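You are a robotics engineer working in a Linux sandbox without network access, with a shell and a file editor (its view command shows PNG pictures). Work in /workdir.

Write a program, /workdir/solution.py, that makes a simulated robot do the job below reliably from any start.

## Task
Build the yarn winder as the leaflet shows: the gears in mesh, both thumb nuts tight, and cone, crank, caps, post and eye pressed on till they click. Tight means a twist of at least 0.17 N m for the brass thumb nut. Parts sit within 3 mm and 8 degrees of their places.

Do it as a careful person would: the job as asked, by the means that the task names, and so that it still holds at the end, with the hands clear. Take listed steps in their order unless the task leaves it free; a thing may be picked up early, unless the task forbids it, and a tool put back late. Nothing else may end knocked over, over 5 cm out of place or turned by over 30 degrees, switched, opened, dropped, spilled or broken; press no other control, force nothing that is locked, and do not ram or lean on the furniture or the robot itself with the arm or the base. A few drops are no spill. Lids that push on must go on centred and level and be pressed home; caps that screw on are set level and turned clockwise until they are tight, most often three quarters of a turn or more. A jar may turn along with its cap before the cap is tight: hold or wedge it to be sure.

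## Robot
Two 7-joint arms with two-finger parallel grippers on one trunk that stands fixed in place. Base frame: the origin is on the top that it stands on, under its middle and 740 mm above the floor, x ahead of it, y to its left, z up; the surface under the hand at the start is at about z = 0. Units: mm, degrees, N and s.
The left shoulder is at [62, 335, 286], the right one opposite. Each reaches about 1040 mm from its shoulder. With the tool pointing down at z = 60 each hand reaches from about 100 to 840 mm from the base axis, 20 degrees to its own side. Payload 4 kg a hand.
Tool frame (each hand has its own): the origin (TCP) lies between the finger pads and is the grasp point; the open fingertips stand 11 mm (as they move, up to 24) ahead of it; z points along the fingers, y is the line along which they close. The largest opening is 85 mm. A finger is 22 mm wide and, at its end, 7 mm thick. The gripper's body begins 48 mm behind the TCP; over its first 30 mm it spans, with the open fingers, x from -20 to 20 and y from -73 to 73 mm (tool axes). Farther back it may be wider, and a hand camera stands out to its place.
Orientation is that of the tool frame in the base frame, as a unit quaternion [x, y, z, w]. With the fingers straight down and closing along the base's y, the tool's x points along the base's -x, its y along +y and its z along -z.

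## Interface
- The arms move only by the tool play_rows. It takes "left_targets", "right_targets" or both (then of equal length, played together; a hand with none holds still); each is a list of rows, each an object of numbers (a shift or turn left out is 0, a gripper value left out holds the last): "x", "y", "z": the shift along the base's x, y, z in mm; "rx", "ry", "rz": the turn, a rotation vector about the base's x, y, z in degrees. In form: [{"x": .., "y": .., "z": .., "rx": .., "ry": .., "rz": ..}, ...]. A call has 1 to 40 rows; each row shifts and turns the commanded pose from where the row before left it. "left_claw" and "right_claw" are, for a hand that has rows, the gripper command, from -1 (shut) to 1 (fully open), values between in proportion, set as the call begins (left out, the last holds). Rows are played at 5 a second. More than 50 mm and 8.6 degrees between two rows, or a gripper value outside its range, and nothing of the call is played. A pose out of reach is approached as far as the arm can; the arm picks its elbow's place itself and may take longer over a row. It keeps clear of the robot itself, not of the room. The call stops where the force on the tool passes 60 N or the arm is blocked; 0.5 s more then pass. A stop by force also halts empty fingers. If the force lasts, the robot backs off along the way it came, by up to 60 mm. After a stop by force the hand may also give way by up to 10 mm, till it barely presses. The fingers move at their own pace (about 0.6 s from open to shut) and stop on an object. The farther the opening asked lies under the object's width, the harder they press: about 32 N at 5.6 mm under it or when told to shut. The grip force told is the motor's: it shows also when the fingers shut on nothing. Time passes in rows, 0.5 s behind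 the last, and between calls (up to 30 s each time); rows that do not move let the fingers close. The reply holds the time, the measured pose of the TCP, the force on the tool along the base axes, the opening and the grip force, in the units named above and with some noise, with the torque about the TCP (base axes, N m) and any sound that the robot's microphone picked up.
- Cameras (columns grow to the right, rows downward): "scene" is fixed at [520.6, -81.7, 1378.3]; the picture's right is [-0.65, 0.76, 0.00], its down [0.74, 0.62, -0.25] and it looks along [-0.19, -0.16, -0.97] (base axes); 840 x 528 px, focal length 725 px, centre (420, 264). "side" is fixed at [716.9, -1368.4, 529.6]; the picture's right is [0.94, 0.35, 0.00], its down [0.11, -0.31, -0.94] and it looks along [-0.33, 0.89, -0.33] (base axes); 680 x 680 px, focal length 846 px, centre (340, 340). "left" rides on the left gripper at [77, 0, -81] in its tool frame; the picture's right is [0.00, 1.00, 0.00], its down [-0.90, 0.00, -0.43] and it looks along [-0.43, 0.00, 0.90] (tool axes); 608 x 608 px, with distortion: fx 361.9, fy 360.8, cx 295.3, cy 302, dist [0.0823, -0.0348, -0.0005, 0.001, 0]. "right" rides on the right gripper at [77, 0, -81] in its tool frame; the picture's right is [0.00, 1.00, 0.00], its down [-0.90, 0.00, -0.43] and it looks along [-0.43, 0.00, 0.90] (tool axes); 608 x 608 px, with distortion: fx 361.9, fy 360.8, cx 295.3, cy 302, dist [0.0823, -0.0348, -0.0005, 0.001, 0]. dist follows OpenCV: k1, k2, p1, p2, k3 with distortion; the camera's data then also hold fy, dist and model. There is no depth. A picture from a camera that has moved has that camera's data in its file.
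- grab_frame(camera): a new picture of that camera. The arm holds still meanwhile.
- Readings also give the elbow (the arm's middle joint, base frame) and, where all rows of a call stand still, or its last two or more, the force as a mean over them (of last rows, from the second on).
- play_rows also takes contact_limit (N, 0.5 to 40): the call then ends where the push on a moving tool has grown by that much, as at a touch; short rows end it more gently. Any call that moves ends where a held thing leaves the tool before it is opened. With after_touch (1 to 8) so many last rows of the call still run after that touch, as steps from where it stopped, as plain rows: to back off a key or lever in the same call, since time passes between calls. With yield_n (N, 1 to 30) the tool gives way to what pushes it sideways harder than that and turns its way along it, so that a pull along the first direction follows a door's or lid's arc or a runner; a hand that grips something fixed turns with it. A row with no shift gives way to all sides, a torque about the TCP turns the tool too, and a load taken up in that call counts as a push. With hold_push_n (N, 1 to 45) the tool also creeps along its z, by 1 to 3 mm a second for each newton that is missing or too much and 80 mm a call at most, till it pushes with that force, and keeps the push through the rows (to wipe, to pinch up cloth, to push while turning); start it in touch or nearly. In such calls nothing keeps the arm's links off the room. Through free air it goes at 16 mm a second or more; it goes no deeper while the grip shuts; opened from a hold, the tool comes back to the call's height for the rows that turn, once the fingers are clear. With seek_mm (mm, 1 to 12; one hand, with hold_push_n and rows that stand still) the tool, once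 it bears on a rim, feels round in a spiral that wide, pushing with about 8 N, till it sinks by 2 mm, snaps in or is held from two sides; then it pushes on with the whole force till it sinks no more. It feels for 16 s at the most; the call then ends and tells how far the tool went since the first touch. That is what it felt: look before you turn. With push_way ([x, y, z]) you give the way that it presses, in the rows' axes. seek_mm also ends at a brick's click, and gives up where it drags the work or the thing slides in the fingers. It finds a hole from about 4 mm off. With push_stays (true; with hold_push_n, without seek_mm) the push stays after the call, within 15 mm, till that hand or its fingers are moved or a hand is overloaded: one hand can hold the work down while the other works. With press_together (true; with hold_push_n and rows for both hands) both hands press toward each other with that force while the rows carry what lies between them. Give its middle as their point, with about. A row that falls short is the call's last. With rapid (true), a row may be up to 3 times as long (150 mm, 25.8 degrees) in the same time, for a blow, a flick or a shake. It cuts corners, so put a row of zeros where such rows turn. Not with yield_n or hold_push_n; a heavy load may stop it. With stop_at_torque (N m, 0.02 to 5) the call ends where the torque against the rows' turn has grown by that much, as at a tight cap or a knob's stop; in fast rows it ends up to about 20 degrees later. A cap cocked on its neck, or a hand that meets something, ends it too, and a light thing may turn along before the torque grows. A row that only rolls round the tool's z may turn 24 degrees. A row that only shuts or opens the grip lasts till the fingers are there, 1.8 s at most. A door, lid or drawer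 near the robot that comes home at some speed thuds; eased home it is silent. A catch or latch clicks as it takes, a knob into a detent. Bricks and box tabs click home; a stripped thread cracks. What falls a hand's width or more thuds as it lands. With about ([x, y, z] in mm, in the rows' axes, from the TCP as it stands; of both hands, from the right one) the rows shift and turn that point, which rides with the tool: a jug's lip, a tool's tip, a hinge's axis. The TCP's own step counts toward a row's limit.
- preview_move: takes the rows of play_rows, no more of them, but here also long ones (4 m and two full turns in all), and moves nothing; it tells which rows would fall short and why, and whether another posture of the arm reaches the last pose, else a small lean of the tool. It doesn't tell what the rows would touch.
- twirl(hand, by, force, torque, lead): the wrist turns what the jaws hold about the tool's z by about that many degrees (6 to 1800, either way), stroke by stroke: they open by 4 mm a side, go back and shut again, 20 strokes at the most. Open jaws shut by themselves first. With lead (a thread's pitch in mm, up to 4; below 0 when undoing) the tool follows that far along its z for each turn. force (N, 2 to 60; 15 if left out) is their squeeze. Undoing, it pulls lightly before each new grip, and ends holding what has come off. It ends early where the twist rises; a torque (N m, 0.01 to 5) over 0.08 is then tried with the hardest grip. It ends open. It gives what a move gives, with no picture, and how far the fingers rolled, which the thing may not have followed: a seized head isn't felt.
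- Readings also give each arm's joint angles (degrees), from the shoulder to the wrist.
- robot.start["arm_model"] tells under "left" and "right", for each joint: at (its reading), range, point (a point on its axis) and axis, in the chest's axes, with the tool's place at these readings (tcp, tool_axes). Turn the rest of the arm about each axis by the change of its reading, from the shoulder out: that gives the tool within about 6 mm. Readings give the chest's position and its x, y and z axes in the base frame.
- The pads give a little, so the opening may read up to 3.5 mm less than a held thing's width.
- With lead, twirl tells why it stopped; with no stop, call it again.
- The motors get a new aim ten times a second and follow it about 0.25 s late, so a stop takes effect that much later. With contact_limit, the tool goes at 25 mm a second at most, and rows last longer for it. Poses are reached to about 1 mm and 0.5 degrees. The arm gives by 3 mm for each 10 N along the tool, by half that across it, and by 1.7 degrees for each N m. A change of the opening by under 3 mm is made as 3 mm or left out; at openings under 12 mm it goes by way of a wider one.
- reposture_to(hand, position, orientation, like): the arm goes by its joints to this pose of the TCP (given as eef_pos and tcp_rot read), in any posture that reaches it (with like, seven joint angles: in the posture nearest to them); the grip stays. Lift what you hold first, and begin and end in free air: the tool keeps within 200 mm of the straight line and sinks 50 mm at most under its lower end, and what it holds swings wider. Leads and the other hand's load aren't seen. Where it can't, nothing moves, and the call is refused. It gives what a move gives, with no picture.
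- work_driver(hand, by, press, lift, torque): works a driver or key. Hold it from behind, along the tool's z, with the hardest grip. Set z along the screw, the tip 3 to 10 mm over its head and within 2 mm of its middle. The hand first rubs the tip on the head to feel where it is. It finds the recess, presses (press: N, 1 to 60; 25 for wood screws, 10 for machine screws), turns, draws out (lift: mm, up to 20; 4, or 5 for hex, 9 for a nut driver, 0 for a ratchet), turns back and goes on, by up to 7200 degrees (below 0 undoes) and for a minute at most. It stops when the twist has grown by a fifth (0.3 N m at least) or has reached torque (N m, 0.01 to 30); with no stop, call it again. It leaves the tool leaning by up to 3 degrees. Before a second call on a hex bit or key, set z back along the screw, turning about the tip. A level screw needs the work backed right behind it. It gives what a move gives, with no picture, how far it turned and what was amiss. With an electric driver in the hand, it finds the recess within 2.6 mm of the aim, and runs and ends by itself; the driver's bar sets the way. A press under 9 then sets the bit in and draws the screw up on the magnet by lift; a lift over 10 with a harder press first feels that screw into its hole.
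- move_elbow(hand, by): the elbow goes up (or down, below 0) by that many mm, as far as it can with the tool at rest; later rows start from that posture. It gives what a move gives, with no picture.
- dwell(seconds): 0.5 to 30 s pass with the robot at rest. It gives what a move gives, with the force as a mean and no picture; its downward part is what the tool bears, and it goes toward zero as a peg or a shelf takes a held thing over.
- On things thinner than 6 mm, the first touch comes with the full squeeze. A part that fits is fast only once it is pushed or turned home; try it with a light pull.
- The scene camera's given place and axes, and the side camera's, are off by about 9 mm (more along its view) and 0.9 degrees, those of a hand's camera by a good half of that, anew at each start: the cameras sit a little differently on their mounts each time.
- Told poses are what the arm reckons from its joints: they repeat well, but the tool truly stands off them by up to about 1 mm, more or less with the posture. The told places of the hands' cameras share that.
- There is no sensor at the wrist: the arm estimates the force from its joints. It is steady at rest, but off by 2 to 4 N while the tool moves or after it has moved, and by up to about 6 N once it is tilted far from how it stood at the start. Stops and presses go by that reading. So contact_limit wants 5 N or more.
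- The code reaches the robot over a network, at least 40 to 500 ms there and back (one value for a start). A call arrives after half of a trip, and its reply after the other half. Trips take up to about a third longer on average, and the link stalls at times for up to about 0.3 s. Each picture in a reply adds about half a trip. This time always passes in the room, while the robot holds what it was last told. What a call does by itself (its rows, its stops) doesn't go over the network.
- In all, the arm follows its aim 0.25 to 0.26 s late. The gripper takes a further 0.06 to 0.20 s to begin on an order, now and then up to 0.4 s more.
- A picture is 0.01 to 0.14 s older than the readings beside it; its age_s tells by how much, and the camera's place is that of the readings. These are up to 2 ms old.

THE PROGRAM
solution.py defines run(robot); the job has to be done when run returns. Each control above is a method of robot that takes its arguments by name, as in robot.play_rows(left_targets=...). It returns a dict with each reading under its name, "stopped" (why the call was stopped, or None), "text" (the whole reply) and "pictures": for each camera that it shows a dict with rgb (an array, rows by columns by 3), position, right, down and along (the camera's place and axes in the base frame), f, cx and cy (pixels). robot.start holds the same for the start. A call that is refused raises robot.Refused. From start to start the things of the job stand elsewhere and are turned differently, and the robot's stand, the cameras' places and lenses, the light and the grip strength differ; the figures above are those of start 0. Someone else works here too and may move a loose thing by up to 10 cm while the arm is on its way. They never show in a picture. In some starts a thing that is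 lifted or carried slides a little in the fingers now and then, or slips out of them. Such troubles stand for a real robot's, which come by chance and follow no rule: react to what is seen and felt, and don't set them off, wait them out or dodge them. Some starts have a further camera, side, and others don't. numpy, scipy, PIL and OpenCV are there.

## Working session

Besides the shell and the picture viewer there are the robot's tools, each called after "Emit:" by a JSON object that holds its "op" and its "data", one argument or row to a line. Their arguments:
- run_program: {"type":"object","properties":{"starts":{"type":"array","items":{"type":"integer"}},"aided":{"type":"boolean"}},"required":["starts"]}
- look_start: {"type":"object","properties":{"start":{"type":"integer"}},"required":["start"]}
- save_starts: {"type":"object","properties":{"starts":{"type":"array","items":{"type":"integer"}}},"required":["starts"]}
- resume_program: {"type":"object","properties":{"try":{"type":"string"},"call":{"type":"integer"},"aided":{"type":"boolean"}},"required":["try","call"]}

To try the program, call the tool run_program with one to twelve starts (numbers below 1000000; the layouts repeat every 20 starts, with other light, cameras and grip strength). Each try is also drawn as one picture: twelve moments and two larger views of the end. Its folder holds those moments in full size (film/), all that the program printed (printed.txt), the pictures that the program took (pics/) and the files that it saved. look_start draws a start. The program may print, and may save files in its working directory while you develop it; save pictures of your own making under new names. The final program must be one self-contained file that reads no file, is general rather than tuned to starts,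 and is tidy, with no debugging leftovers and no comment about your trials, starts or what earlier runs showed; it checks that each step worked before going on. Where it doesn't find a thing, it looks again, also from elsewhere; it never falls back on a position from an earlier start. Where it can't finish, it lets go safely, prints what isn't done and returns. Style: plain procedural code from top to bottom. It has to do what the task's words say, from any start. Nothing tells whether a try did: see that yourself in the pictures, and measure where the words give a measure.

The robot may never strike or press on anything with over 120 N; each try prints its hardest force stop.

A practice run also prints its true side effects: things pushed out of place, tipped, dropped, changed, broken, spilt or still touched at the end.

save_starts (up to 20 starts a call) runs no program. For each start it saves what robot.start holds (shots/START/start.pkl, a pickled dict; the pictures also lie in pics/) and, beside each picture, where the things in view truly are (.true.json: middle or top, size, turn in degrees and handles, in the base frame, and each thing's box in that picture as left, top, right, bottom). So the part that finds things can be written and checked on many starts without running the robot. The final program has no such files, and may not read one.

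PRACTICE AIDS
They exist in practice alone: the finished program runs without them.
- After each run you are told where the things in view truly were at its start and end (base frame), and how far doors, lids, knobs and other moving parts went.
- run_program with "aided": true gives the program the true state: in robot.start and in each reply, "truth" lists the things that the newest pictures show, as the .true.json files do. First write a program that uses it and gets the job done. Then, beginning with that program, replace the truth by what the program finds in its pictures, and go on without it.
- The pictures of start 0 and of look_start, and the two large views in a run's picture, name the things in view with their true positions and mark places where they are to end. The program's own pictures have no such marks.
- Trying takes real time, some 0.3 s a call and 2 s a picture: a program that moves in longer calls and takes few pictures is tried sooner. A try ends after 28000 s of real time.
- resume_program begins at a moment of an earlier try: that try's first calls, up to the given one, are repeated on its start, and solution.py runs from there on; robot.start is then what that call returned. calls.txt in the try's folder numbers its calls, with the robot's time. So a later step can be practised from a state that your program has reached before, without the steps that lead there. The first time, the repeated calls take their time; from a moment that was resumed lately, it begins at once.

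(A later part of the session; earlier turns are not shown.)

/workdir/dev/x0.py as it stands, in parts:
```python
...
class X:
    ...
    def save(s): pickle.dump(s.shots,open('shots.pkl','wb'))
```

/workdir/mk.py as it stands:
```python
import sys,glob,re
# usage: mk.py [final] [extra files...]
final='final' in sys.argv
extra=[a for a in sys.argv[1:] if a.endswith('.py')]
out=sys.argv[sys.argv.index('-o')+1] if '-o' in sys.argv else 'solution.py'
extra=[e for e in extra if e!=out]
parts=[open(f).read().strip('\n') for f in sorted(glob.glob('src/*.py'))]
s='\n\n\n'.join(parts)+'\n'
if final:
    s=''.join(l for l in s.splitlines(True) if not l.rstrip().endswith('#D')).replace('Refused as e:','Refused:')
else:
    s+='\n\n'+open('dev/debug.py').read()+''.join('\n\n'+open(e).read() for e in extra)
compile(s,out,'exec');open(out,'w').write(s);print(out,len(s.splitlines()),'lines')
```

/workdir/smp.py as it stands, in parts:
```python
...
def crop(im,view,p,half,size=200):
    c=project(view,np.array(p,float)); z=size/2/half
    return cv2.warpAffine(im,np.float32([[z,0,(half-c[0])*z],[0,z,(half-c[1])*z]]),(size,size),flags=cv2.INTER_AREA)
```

```bash
cd /workdir; python3 sm.py 034 190 400 | head -150; ls -d runs/* 2>/dev/null | tail; ls
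```

```text
== 034_start204 [1480s c576 p107] END real 2147 cpu 411 | The yarn winder is built.
  setup: 3 search views
  setup p12: posture right [-29. 3. 58. 115. -3. 63. -91.] [-96. 4. -13. 113. 1. 63. -97.]
  setup: 2 search views
  setup p14: posture right [ 24. -26. -43. 128. -18. 73. 91.] [ 99. -16. 2. 129. 1. 67. 53.]
  setup: 1 search views
  setup: 1 search views
  first bush p18: posture right [ 65. 33. 54. 124. -41. 42. -59.] [ 25. 25. -2. 122. 2. 32. -103.]
  double gear p33: reposture right [ 87. 23. 71. 78. -22. 94. 23.] [40. 15. -3. 76. 1. 89. -1.]
  drive gear p37: detour drive gear right 15 (182,-530,-0) yaw -35 lean 0 to (410,70,0) yaw 80 lean 0
  drive gear p42: check drive gear [0. 0. 2. 0. 0. 0.1] 0.51 []
  second spacer p49: in hand spacer [-0. 0.2 0. -0. -0. 0. ] 0.32 USED [-1.6 0.3 3.1 0. 1.6 0.1] 0.47
  second nut p59: detour nut right 30 (156,-413,-0) yaw 0 lean 0 to (385,-4,0) yaw 80 lean 0
  second nut p59: posture right [-11. 38. 45. 132. -25. 54. 33.] [-45. 32. -2. 131. -0. 47. -2.]
  cone p69: detour cone left 90 (130,45,20) yaw -88 lean 95 to (260,-28,20) yaw 31 lean 95
  cone p71: detour cone left 45 (260,-28,20) yaw 31 lean 95 to (260,-28,0) yaw 20 lean 0
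  cone p72: detour cone left 45 (255,-15,20) yaw 27 lean 95 to (260,-28,0) yaw 20 lean 0
  cone p74: in hand cone [ 2.4 1.5 0.9 -0. 0. 1.2] 0.53 USED [ 2.3 1.5 1.4 -0. 0.9 1.2] 0.65
  green cap p80: in hand green cap [ 0.5 0.7 -0. 0. -0. 0. ] 0.26 USED [-0.8 1.2 1.8 -0. 0.7 0.7] 0.57
  crank p83: detour crank right -60 (367,-388,13) yaw 93 lean 90 to (360,21,0) yaw 20 lean 0
  crank p88: check crank [0. 0. 2.3 0. 0. 0.9] 0.39 []
  grip p91: posture right [-38. 24. -59. 122. 27. 49. 54.] [ 4. 13. -4. 122. 1. 44. 82.]
  end cap p97: check end cap [0. 0. 2.9 0. 0. 0. ] 0.23 []
  eye p102: detour eye right -75 (512,-464,7) yaw 141 lean 90 to (460,-29,0) yaw 100 lean 0
== 034_start209 [1812s c643 p110] END real 2455 cpu 459 | double gear: a part is not where it was / The yarn winder is built.
  setup p3: posture right [101. 26. 65. 127. -33. 47. -44.] [ 49. 16. -3. 126. 1. 38. -83.]
  setup p5: posture right [ 32. 46. -35. 86. 23. 82. 168.] [ 81. 50. 54. 88. -26. 84. -142.]
  setup: 1 search views
  setup p7: posture right [ 22. -26. 98. 112. 11. 79. -50.] [-100. 9. -5. 110. -8. 79. -22.]
  setup: 1 search views
  setup p8: posture right [141. -30. 152. 103. -1. 64. -46.] [-18. 28. -2. 102. -14. 65. -36.]
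  setup: 1 search views
  setup: 1 search views
  first bush p11: posture right [146. -26. 128. 140. 43. 30. 21.] [ 8. 18. -3. 139. 2. 23. 62.]
  first bush p11: reposture right [ 84. -16. 148. 77. 8. 90. -5.] [-72. 15. -3. 76. 1. 89. -0.]
  third bush p19: detour bush right 15 (287,-355,-0) yaw 0 lean 0 to (358,72,0) yaw 20 lean 0
  third bush p22: posture right [ 82. 27. 56. 136. -41. 36. -83.] [ 37. 19. -3. 135. 1. 26. -131.]
  double gear p31: look double gear [ -1.7 -0.4 0. 0. 0. -16.9] fit 0.00 share 1.01 score 0.09
  double gear p31: SETBACK a part is not where it was
  double gear: 1 search views
  double gear p35: examined double gear [289. 247. 18.] promise 0.62 (290.4,247.7,0.0) yaw 1.7 lean 0.0 score 0.60 colour 0.76 even 1 certainty 44.5
  double gear p36: posture left [ -7. 18. -32. 138. 21. 28. 166.] [ 64. 20. 57. 141. -32. 32. -133.]
  drive gear p40: detour drive gear right 30 (207,-372,0) yaw -45 lean 0 to (358,97,0) yaw -80 lean 0
  drive gear p40: posture right [138. -32. 150. 126. 16. 58. -16.] [-17. 29. -2. 125. 1. 57. -1.]
  drive gear p40: reposture right [ 85. -16. 150. 77. 8. 89. -5.] [-72. 15. -3. 76. 1. 89. -0.]
  drive gear p41: detour drive gear right 30 (209,-374,0) yaw -124 lean 0 to (358,97,0) yaw -160 lean 0
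  drive gear p42: detour drive gear right 30 (208,-374,0) yaw -44 lean 0 to (358,97,0) yaw -80 lean 0
  first spacer p50: in hand spacer [ 0.6 0.1 0. -0. 0. -0. ] 0.26 USED [-2.1 0.3 3.6 -0. 1.6 0.1] 0.43
  second spacer p54: in hand spacer [-1.2 -0.1 0. 0. -0. 0. ] 0.36 USED [-2.4 -0.2 1.5 -0. -1.1 0.1] 0.51
  cone p73: detour cone left 120 (130,112,20) yaw 129 lean 95 to (358,97,20) yaw 169 lean 95
  cone p75: detour cone right -60 (358,97,20) yaw 169 lean 95 to (308,97,0) yaw -60 lean 0
  crank p85: detour crank right 90 (269,-542,13) yaw -133 lean 90 to (233,122,0) yaw -80 lean 0
  crank p88: posture right [-12. 57. -95. 130. 61. 73. -26.] [ 38. 15. -3. 132. 1. 33. 47.]
  end cap p98: look end cap [ 0.3 1. -0. 0. 0. 0. ] fit 0.82 share 1.01 score 0.27
  end cap p98: posture right [ 77. 6. 46. 134. -7. 41. -102.] [ 29. 6. -8. 133. 1. 41. -113.]
  end cap p100: check end cap [ 0. 0. -0.9 0. 0. 0. ] 0.16 []
  eye p105: detour eye right -45 (353,-384,7) yaw 114 lean 90 to (358,72,0) yaw -60 lean 0
== 034_start212 [1686s c632 p126] END real 2392 cpu 477 | first nut: the grip on the nut failed / first nut: a part is not where it was / The yarn winder is built.
  setup p0: reposture right [174. -29. 102. 78. 28. 95. -26.] [40. 15. -3. 76. 1. 89. -1.]
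  setup p6: posture left [ 16. 21. 6. 95. -7. 88. 172.] [-29. 38. -68. 94. 19. 92. 136.]
  setup: 3 search views
  setup: 2 search views
  setup: 1 search views
  setup: 3 search views
  second bush p21: posture right [ 66. 34. 44. 118. -35. 42. -90.] [ 34. 28. -2. 116. 2. 35. -128.]
  double gear p32: posture right [ -88. -26. -115. 138. -40. 38. 25.] [ 43. 14. -4. 139. 2. 26. -28.]
  double gear p33: posture right [-128. -28. -152. 116. -20. 40. 48.] [ 33. 26. -2. 116. 1. 38. 24.]
  drive gear p36: posture right [-160. -35. -136. 108. -31. 50. 98.] [ -9. 29. -2. 109. 1. 42. 64.]
  drive gear p36: reposture right [-84. 29. -73. 74. 28. 96. 74.] [-44. 15. -3. 76. 1. 89. -1.]
  first spacer p42: in hand spacer [-0.4 -0.2 0. -0. 0. 0. ] 0.32 USED [-2.6 -0. 2.8 -0. 0.9 0.2] 0.47
  second spacer p45: gone? eye (313.8,-180.6,7.6) yaw -4.2 lean 90.0 0.14717687985014719 1.01
  second spacer p45: SETBACK a part is not where it was
  second spacer: 1 search views
  second spacer p49: examined eye [369. -62. 30.] promise 0.90 (309.0,-116.4,116.8) yaw -97.7 lean 98.2 score 0.19 colour -0.21 even 0 certainty 0.0
  second spacer: 1 search views
  second spacer p54: examined eye [359. -95. 23.] promise 0.60 (301.0,-53.6,101.2) yaw -168.7 lean 28.0 score 0.24 colour -0.44 even 0 certainty 0.0
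  second spacer: 1 search views
  second spacer p59: examined eye [ 299. -180. 8.] promise 0.63 (314.1,-180.8,7.9) yaw -3.7 lean 90.0 score 0.73 colour 0.13 even 1 certainty 10.3
  first nut p69: SETBACK the grip on the nut failed
  first nut p71: look nut [ 0.2 1.1 -0. 0. 0. 0. ] fit 0.00 share 1.01 score 0.06
  first nut p71: SETBACK a part is not where it was
  first nut: 1 search views
  first nut p75: examined nut [ 473. -305. 7.] promise 1.05 (472.9,-304.3,0.0) yaw 0.0 lean 0.0 score 0.72 colour 0.64 even 1 certainty 19.3
  second nut p80: posture right [ 18. 34. 58. 129. -47. 41. 43.] [-25. 25. -2. 127. 2. 28. -9.]
  cone p88: detour cone left -90 (537,158,20) yaw 36 lean 95 to (335,96,20) yaw -63 lean 95
  cone p90: detour cone left 75 (335,96,20) yaw -63 lean 95 to (335,96,0) yaw -120 lean 0
  crank p100: detour crank right -45 (200,-310,13) yaw 69 lean 90 to (310,121,0) yaw -120 lean 0
  end cap p111: detour end cap right 15 (266,-432,-0) yaw 0 lean 0 to (260,46,0) yaw 100 lean 0
  end cap p116: check end cap [ 0. 0. 10.6 0. 0. 0. ] 0.17 []
  eye p121: detour eye left -60 (314,-180,7) yaw -3 lean 90 to (460,70,0) yaw 60 lean 0
== 034_start213 [1635s c561 p105] END real 2171 cpu 373 | crank: the crank slipped out of the fingers / The yarn winder is built.
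  setup p1: posture right [-22. 31. -55. 117. 34. 49. 97.] [ 15. 20. -3. 119. 1. 41. 131.]
  setup: 4 search views
  setup: 1 search views
  platter p57: posture right [-15. 33. -59. 118. 37. 50. -64.] [ 25. 20. -3. 120. 1. 41. -27.]
  cone p60: detour cone right 45 (575,147,21) yaw 170 lean 95 to (310,-4,0) yaw -20 lean 0
  crank p70: detour crank right 75 (421,-344,13) yaw -88 lean 90 to (260,-4,0) yaw -100 lean 0
  crank p71: stopped: play_rows stopped in row 19 (right hand): the held thing left the tool
  crank p71: SOUND heard: thud | stopped in row 19 (right hand): the held thing left the tool
  crank p71: SETBACK the crank slipped out of the fingers
  crank p71: posture right [ 36. 20. 10. 98. -14. 86. 158.] [ -2. 26. -44. 97. 1. 83. 138.]
  crank: 1 search views
  crank p73: posture right [-27. 33. 15. 136. -49. 59. 176.] [-77. 49. -57. 134. -1. 35. 115.]
  crank p73: reposture right [65. 15. 32. 77. -8. 90. 8.] [40. 15. -3. 76. 1. 89. -1.]
  crank p74: reposture right [ 91. 32. 89. 78. -32. 100. 34.] [40. 15. -3. 76. 1. 89. -1.]
  crank p75: examined crank [ 287. -166. 11.] promise 1.36 (280.0,-139.8,13.4) yaw -18.2 lean 90.0 score 0.85 colour 0.63 even 1 certainty 14.7
  crank p76: detour crank left -60 (280,-139,13) yaw -18 lean 90 to (260,-4,0) yaw -40 lean 0
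  crank p77: posture left [ 18. 45. -8. 118. -63. 46. 155.] [ -8. 58. -49. 118. -15. 23. 111.]
  crank p78: in hand crank [-2.5 -1.3 -0. 0. 0. 0.6] 0.37 USED [-2.8 -1. -0.8 0. -1.7 -0. ] 0.55
  crank p81: check crank [0. 0. 2.9 0. 0. 0.8] 0.44 []
  grip p84: posture right [-36. 22. -56. 122. 25. 48. 56.] [ 4. 13. -4. 123. 1. 44. 82.]
  end cap p90: check end cap [ 0. 0. -1.7 0. 0. 0. ] 0.18 []
  eye p95: detour eye right 105 (258,-482,7) yaw 5 lean 90 to (460,-28,7) yaw 25 lean 90
  eye p97: in hand eye [-0.3 0.5 -0. 0. -0. 0.3] 0.24 loose 0.30
  eye p97: detour eye left -75 (460,-28,7) yaw 25 lean 90 to (260,-54,0) yaw 20 lean 0
  eye p98: detour eye left 90 (460,-23,7) yaw 38 lean 90 to (260,-54,7) yaw -121 lean 90
  eye p100: in hand eye [-1.5 -1.1 -0. 0. -0. -1.9] 0.24 USED [-3.4 -1. -0.2 0. 0.5 -0.5] 0.60
  eye p100: detour eye right -45 (260,-54,7) yaw -121 lean 90 to (460,-28,0) yaw 100 lean 0
== 034_start215 [1674s c582 p105] END real 2700 cpu 669 | The yarn winder is built.
  setup p1: posture right [-41. 29. -68. 129. 38. 47. 97.] [ 7. 13. -4. 131. 1. 37. 138.]
  setup: 1 search views
  setup: 4 search views
  first bush p13: posture right [ 60. 25. 50. 136. -36. 33. -88.] [ 20. 20. -3. 134. 2. 26. -129.]
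  first bush p14: in hand bush [-1.9 0.1 -0.1 -0. 0. -0. ] 0.29 USED [-1.1 0.4 -0.4 -0. 3.5 -0.6] 0.51
  third bush p22: in hand bush [-0.2 -0.2 -0. 0. 0. -0. ] 0.39 USED [-0.3 -0.3 1.5 -0.1 4.2 0.9] 0.54
  pinion p25: posture right [ 66. 22. 56. 133. -29. 39. -79.] [ 19. 16. -3. 132. 1. 33. -113.]
  pinion p26: in hand pinion [ 0.1 0.1 -0. 0. -0. -1.5] 0.18 loose 0.23
  pinion p27: check pinion [ 0. 0. -0.7 0. 0. 1.7] 0.26 []
  double gear p30: twist 6 [-1. -3.5 7.4 -0.2 0. 5.4]
  double gear p30: twist -6 [-1.3 -2.4 7.9 -0.4 0.5 -5.8]
  double gear p30: twist 12 [-0.7 1.1 5.7 -0.2 -0. 11.9]
  drive gear p32: detour drive gear right 15 (241,-446,0) yaw -56 lean 0 to (413,70,0) yaw 20 lean 0
  drive gear p35: posture right [ 54. 20. 61. 137. -29. 37. -91.] [ 2. 13. -4. 135. 1. 32. -127.]
  drive gear p36: twist 6 [ 0.7 -4.9 7.2 -1.4 -0.2 5.5]
  drive gear p36: twist -6 [-1.8 1.8 8.1 0.7 0.1 -5.4]
  drive gear p36: twist 12 [-2.2 2. 7.1 -0. 0.4 11.9]
  drive gear p36: twist -12 [ -1.2 1.9 4.3 0.2 0.1 -11.6]
  first spacer p40: in hand spacer [-0.1 -0.4 -0. 0. -0. -0. ] 0.29 USED [-1.9 -0.5 3.2 -0. 1.7 -0.2] 0.41
  second spacer p42: detour spacer right 30 (189,-235,0) yaw 0 lean 0 to (412,45,0) yaw 40 lean 0
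  second nut p56: detour nut right -45 (133,-306,-0) yaw 0 lean 0 to (412,45,0) yaw 100 lean 0
  second nut p57: reposture right [-37. 5. -56. 107. 1. 115. 175.] [54. 15. -3. 76. 1. 89. -1.]
  second nut p58: in hand nut [-0.5 0.1 -0. 0. 0. 0.2] 0.51 USED [-3. -0. 2.6 0. 0.6 1.1] 0.70
  cone p66: detour cone right 45 (182,-136,21) yaw 65 lean 95 to (413,70,0) yaw 120 lean 0
  green cap p73: posture right [ 64. 4. 44. 125. -4. 52. -33.] [ 13. 5. -10. 124. 1. 52. -41.]
  crank p76: detour crank right 45 (432,-619,13) yaw -91 lean 90 to (212,23,0) yaw -40 lean 0
  crank p76: posture right [ 84. -44. 159. 131. -95. 30. 174.] [-78. 42. -1. 130. 83. -43. -10.]
  crank p76: reposture right [ 97. -16. 147. 77. 9. 89. -6.] [-58. 15. -3. 76. 1. 89. -1.]
  grip p83: detour grip right 30 (82,-453,-0) yaw 0 lean 0 to (237,22,0) yaw 120 lean 0
  grip p86: posture right [ 34. 5. 39. 134. -6. 42. -82.] [-11. 6. -8. 133. 1. 42. -90.]
  end cap p89: detour end cap right 30 (161,-415,-0) yaw 0 lean 0 to (237,22,0) yaw 100 lean 0
runs/033_start208
runs/033_start210
runs/034_start204
runs/034_start209
runs/034_start212
runs/034_start213
runs/034_start215
runs/034_start223
runs/034_start227
runs/034_start238
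all.sh
cal3.pkl
cal3b.pkl
crop.py
dev
ed.py
fake.py
ik.py
ik2.py
mk.py
mo.py
mont.py
off.py
p1.py
p2.py
p3.py
p4.py
p5.py
pics
pr.sh
reg.py
rs.py
runs
shots
sm.py
smp.py
solution.py
src
st.py
start0
t1.py
t10.py
t11.py
t12.py
t13.py
t14.py
t15.py
t16.py
t17.py
t18.py
t19.py
t2.py
t20.py
t21.py
t22.py
t23.py
t24.py
t3.py
t30.py
t31.py
t32.py
t33.py
t4.py
t40.py
t41.py
t5.py
t50.py
t51.py
t52.py
t53.py
t54.py
t55.py
t56.py
t57.py
t58.py
t6.py
t60.py
t61.py
t62.py
t63.py
t64.py
t65.py
t66.py
t67.py
t68.py
t69.py
t7.py
t70.py
t71.py
t72.py
t73.py
t8.py
t80.py
t81.py
t82.py
t83.py
t84.py
t85.py
t86.py
t9.py
unused.py
vException ignored on flushing sys.stdout:
BrokenPipeError: [Errno 32] Broken pipe
```

```bash
cd /workdir; python3 sm.py 034 190 400 | grep -E "^==|LINKS|halted|blocked|SOUND|stopped|SETBACK"; for d in runs/034_*; do echo $d $(grep -c "heard: snap" $d/printed.txt); done
python3 - <<'E'
from PIL import Image
import glob
ds=sorted(glob.glob('runs/034_*'))
W=Image.new('RGB',(2*1040,4*400))
for i,d in enumerate(ds):
    f=glob.glob(d+'/film.png') or glob.glob(d+'/*.png')
    im=Image.open(f[0]).convert('RGB')
    W.paste(im.crop((0,600,640,1000)),((i%2)*1040,(i//2)*400))
    W.paste(im.crop((760,600,1160,1000)),((i%2)*1040+640,(i//2)*400))
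W.save('v/a.png')
E
python3 mk.py final -o /tmp/final.py; python3 unused.py /tmp/final.py; awk 'length>120' /tmp/final.py; wc /tmp/final.py; grep -nE "log\(|keep\(|#D|open\(|truth|pickle|start [0-9]" /tmp/final.py
```

```text
== 034_start204 [1480s c576 p107] END real 2147 cpu 411 | The yarn winder is built.
== 034_start209 [1812s c643 p110] END real 2455 cpu 459 | double gear: a part is not where it was / The yarn winder is built.
  double gear p31: SETBACK a part is not where it was
== 034_start212 [1686s c632 p126] END real 2392 cpu 477 | first nut: the grip on the nut failed / first nut: a part is not where it was / The yarn winder is built.
  second spacer p45: SETBACK a part is not where it was
  first nut p69: SETBACK the grip on the nut failed
  first nut p71: SETBACK a part is not where it was
== 034_start213 [1635s c561 p105] END real 2171 cpu 373 | crank: the crank slipped out of the fingers / The yarn winder is built.
  crank p71: stopped: play_rows stopped in row 19 (right hand): the held thing left the tool
  crank p71: SOUND heard: thud | stopped in row 19 (right hand): the held thing left the tool
  crank p71: SETBACK the crank slipped out of the fingers
== 034_start215 [1674s c582 p105] END real 2700 cpu 669 | The yarn winder is built.
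== 034_start223 [1994s c654 p134] END real 2557 cpu 513 | crank: the crank slipped out of the fingers / crank: the crank slipped out of the fingers / The yarn winder is built.
  double gear p36: SETBACK a part is not where it was
  second nut p67: stopped: play_rows stopped in row 2 (right hand): the held thing left the tool
  second nut p67: SETBACK the nut slipped out of the fingers
  second nut p73: stopped: play_rows stopped in row 1 (right hand): the held thing left the tool
  second nut p73: SETBACK the nut slipped out of the fingers
  crank p99: stopped: play_rows stopped in row 2 (right hand): the held thing left the tool
  crank p99: SETBACK the crank slipped out of the fingers
  crank p105: stopped: play_rows stopped in row 13 (right hand): the held thing left the tool
  crank p105: SETBACK the crank slipped out of the fingers
== 034_start227 [1763s c569 p110] END real 2515 cpu 429 | The yarn winder is built.
== 034_start238 [1727s c607 p119] END real 2438 cpu 483 | third bush: the bush slipped out of the fingers / double gear: the double gear slipped out of the fingers / The yarn winder is built.
  first bush p13: SETBACK a part is not where it was
  third bush p29: stopped: play_rows stopped in row 7 (right hand): the held thing left the tool
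  third bush p29: SETBACK the bush slipped out of the fingers
  double gear p48: stopped: play_rows stopped in row 24 (right hand): the held thing left the tool
  double gear p48: SETBACK the double gear slipped out of the fingers
runs/034_start204 0
runs/034_start209 0
runs/034_start212 0
runs/034_start213 0
runs/034_start215 0
runs/034_start223 0
runs/034_start227 0
runs/034_start238 0
/tmp/final.py 2485 lines
unused top: []
dups []
loft undefined {'y', 'x'}
lathe undefined {'sides', 'x'}
attrs never read {None, 'outline'}
  2485  15102 118619 /tmp/final.py
764:def in_the_open(hand, T, cloud, width):
766:    def is_open(T):
769:    if not is_open(T):
772:            if (room_at(hand, aside, cloud, width) >= 12 and is_open(aside) and len(postures(hand, aside))
802:    outside = [in_the_open(hand, T, cloud, width) for T in (start, goal)]
1211:    return np.log(smooth + 8) @ np.float32([[1 / 3, 1, -0.5], [1 / 3, 0, 1], [1 / 3, -1, -0.5]])
```

View /workdir/v/a.png

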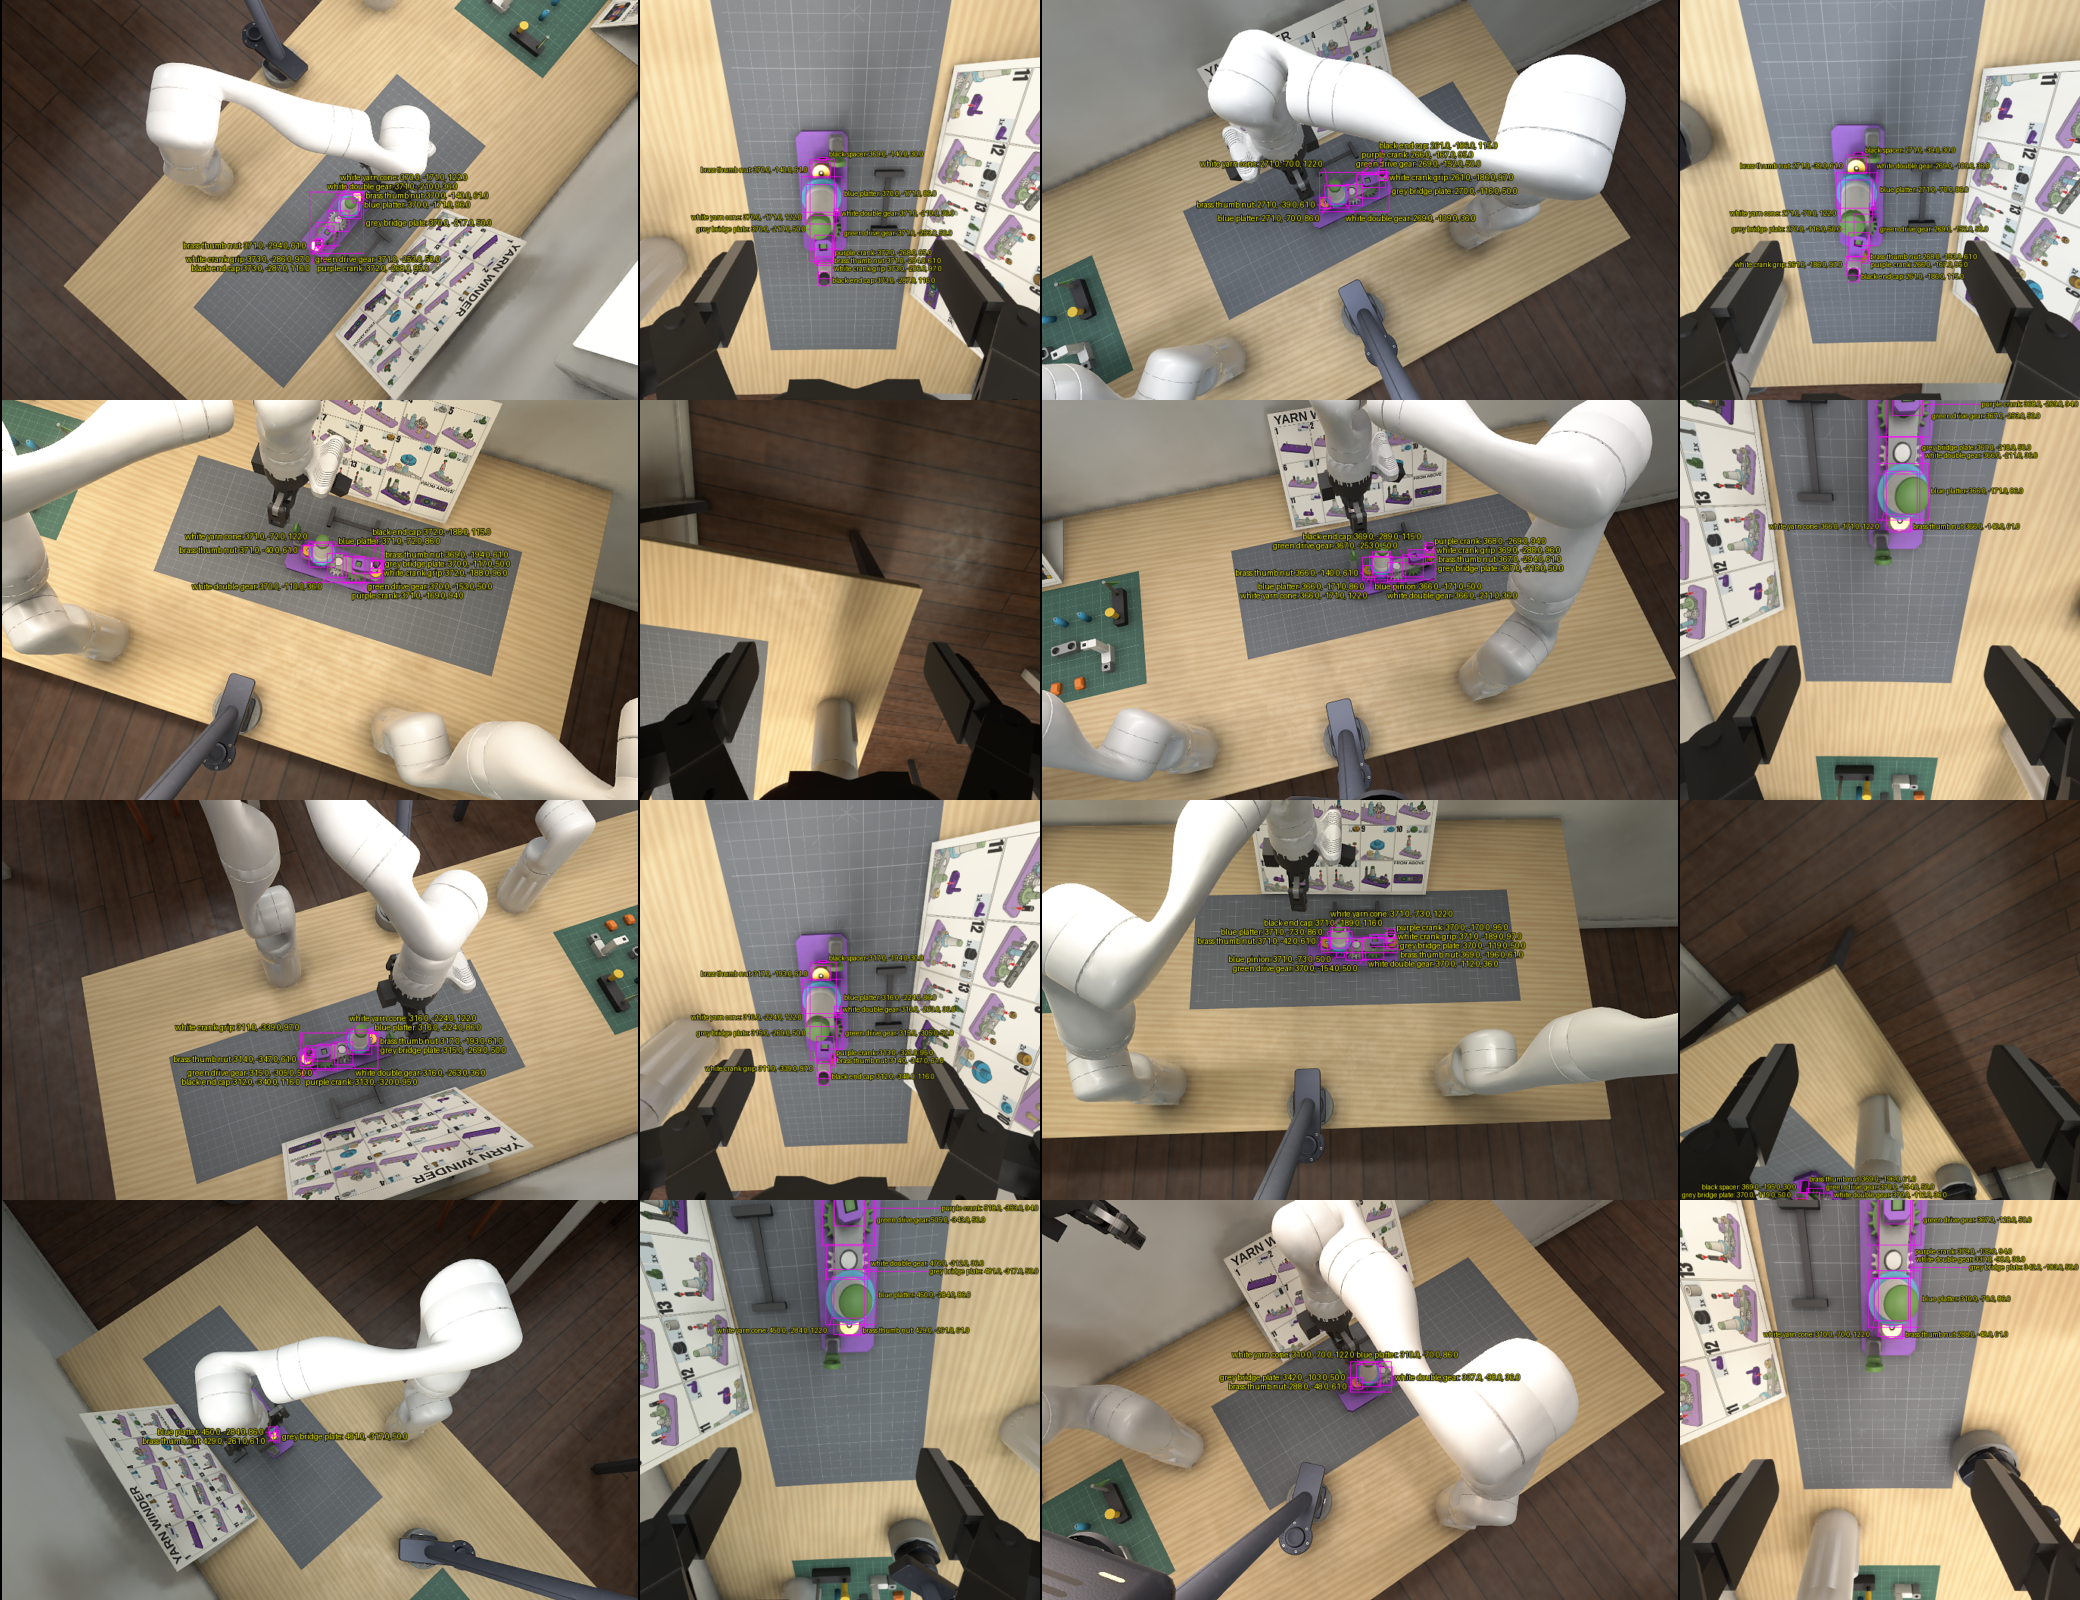

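```bash
cd /workdir; ls runs/034_start204; cat pr.sh; for d in runs/034_*; do echo $d $(W=200 ./pr.sh $(basename $d) | grep -c "snap"); done; W=200 ./pr.sh 034_start204 | grep -iE "snap|tight|torque" | head -20; head -5 runs/034_start204/calls.txt; grep -c snap runs/034_start204/calls.txt
```

```text
calls.txt
film
film.png
log.txt
moves.pkl
o006_calib.jpg
o009_calib.jpg
o018_take_bush.jpg
o019_line_bush.jpg
o020_done_bush.jpg
o022_take_bush.jpg
o023_line_bush.jpg
o024_done_bush.jpg
o026_take_bush.jpg
o027_line_bush.jpg
o028_done_bush.jpg
o030_take_pinion.jpg
o031_line_pinion.jpg
o032_done_pinion.jpg
o034_take_double_gear.jpg
o035_line_double_gear.jpg
o036_done_double_gear.jpg
o038_take_drive_gear.jpg
o039_down_drive_gear.jpg
o040_take_drive_gear.jpg
o041_line_drive_gear.jpg
o042_done_drive_gear.jpg
o044_take_spacer.jpg
o045_line_spacer.jpg
o046_done_spacer.jpg
o048_take_spacer.jpg
o049_line_spacer.jpg
o050_done_spacer.jpg
o052_take_bridge.jpg
o053_line_bridge.jpg
o054_done_bridge.jpg
o056_take_nut.jpg
o057_line_nut.jpg
o058_done_nut.jpg
o060_take_nut.jpg
o061_down_nut.jpg
o062_take_nut.jpg
o063_line_nut.jpg
o064_done_nut.jpg
o066_take_platter.jpg
o067_line_platter.jpg
o068_done_platter.jpg
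o070_take_cone.jpg
o071_down_cone.jpg
o072_take_cone.jpg
o073_take_cone.jpg
o074_down_cone.jpg
o075_take_cone.jpg
o076_line_cone.jpg
o077_done_cone.jpg
o079_take_green_cap.jpg
o080_line_green_cap.jpg
o081_line_green_cap.jpg
o082_done_green_cap.jpg
o084_take_crank.jpg
o085_down_crank.jpg
o086_take_crank.jpg
o087_line_crank.jpg
o088_done_crank.jpg
o089_done_crank.jpg
o091_take_grip.jpg
o092_line_grip.jpg
o093_done_grip.jpg
o095_take_end_cap.jpg
o096_line_end_cap.jpg
o097_done_end_cap.jpg
o099_take_post.jpg
o100_line_post.jpg
o101_done_post.jpg
o103_take_eye.jpg
o104_down_eye.jpg
o105_take_eye.jpg
o106_line_eye.jpg
o107_done_eye.jpg
pics
printed.txt
shots.pkl
solution.py
state_bridge_0.pkl
state_cone_0.pkl
state_crank_0.pkl
state_double_gear_0.pkl
state_drive_gear_0.pkl
state_end_cap_0.pkl
state_eye_0.pkl
state_first_bush_0.pkl
state_first_nut_0.pkl
state_first_spacer_0.pkl
state_green_cap_0.pkl
state_grip_0.pkl
state_pinion_0.pkl
state_platter_0.pkl
state_post_0.pkl
state_second_bush_0.pkl
state_second_nut_0.pkl
state_second_spacer_0.pkl
state_third_bush_0.pkl
#!/bin/bash
sed -E -e 's/; the commanded pose[^|]*//g' -e 's/[a-z]* joints allow a turn[^]]*]//' -e 's/the force on the tool changed by as much as was asked/TOUCH/' -e 's/row ([0-9]+)(, [0-9]+)+/row \1../' -e 's/ +/ /g' -e 's/hand would fall short: //' runs/$1*/log.txt | grep -v "stopped: play_rows stopped in row .*TOUCH" | cut -c1-${W:-240}
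runs/034_start204 12
runs/034_start209 12
runs/034_start212 12
runs/034_start213 12
runs/034_start215 11
runs/034_start223 12
runs/034_start227 12
runs/034_start238 12
[1133s c437 p76] SOUND heard: snap
[1133s c437 p76] push 20 {} F [-2.11, -0.87, 15.35] M [-0.17, 0.07, 0.08] w 33.3 g 29.7 heard: snap
[1217s c461 p81] SOUND heard: snap
[1217s c461 p81] push 20 {} F [-1.53, 1.5, 14.85] M [0.11, -0.1, -0.08] w 27.6 g 29.3 heard: snap
[1315s c501 p88] SOUND heard: snap
[1315s c501 p88] push 26 {} F [-4.16, -0.46, 20.1] M [-0.18, 0.08, -0.15] w 0.0 g 19.7 heard: snap
[1376s c529 p96] SOUND heard: snap
[1376s c529 p96] push 20 {} F [-1.93, -3.99, 15.7] M [-0.24, -0.01, 0.08] w 15.6 g 29.5 heard: snap
[1401s c542 p100] SOUND heard: snap
[1401s c542 p100] push 20 {} F [-4.86, -1.97, 16.37] M [0.11, -0.02, -0.01] w 14.0 g 29.6 heard: snap
[1466s c569 p106] SOUND heard: snap
[1466s c569 p106] push 20 {} F [-3.32, -1.71, 15.86] M [0.01, 0.0, 0.09] w 18.7 g 29.5 heard: snap
1 2.4 s preview_move
2 8.2 s play_rows
3 10.1 s move_elbow
4 10.4 s preview_move
5 16.8 s play_rows
0
```

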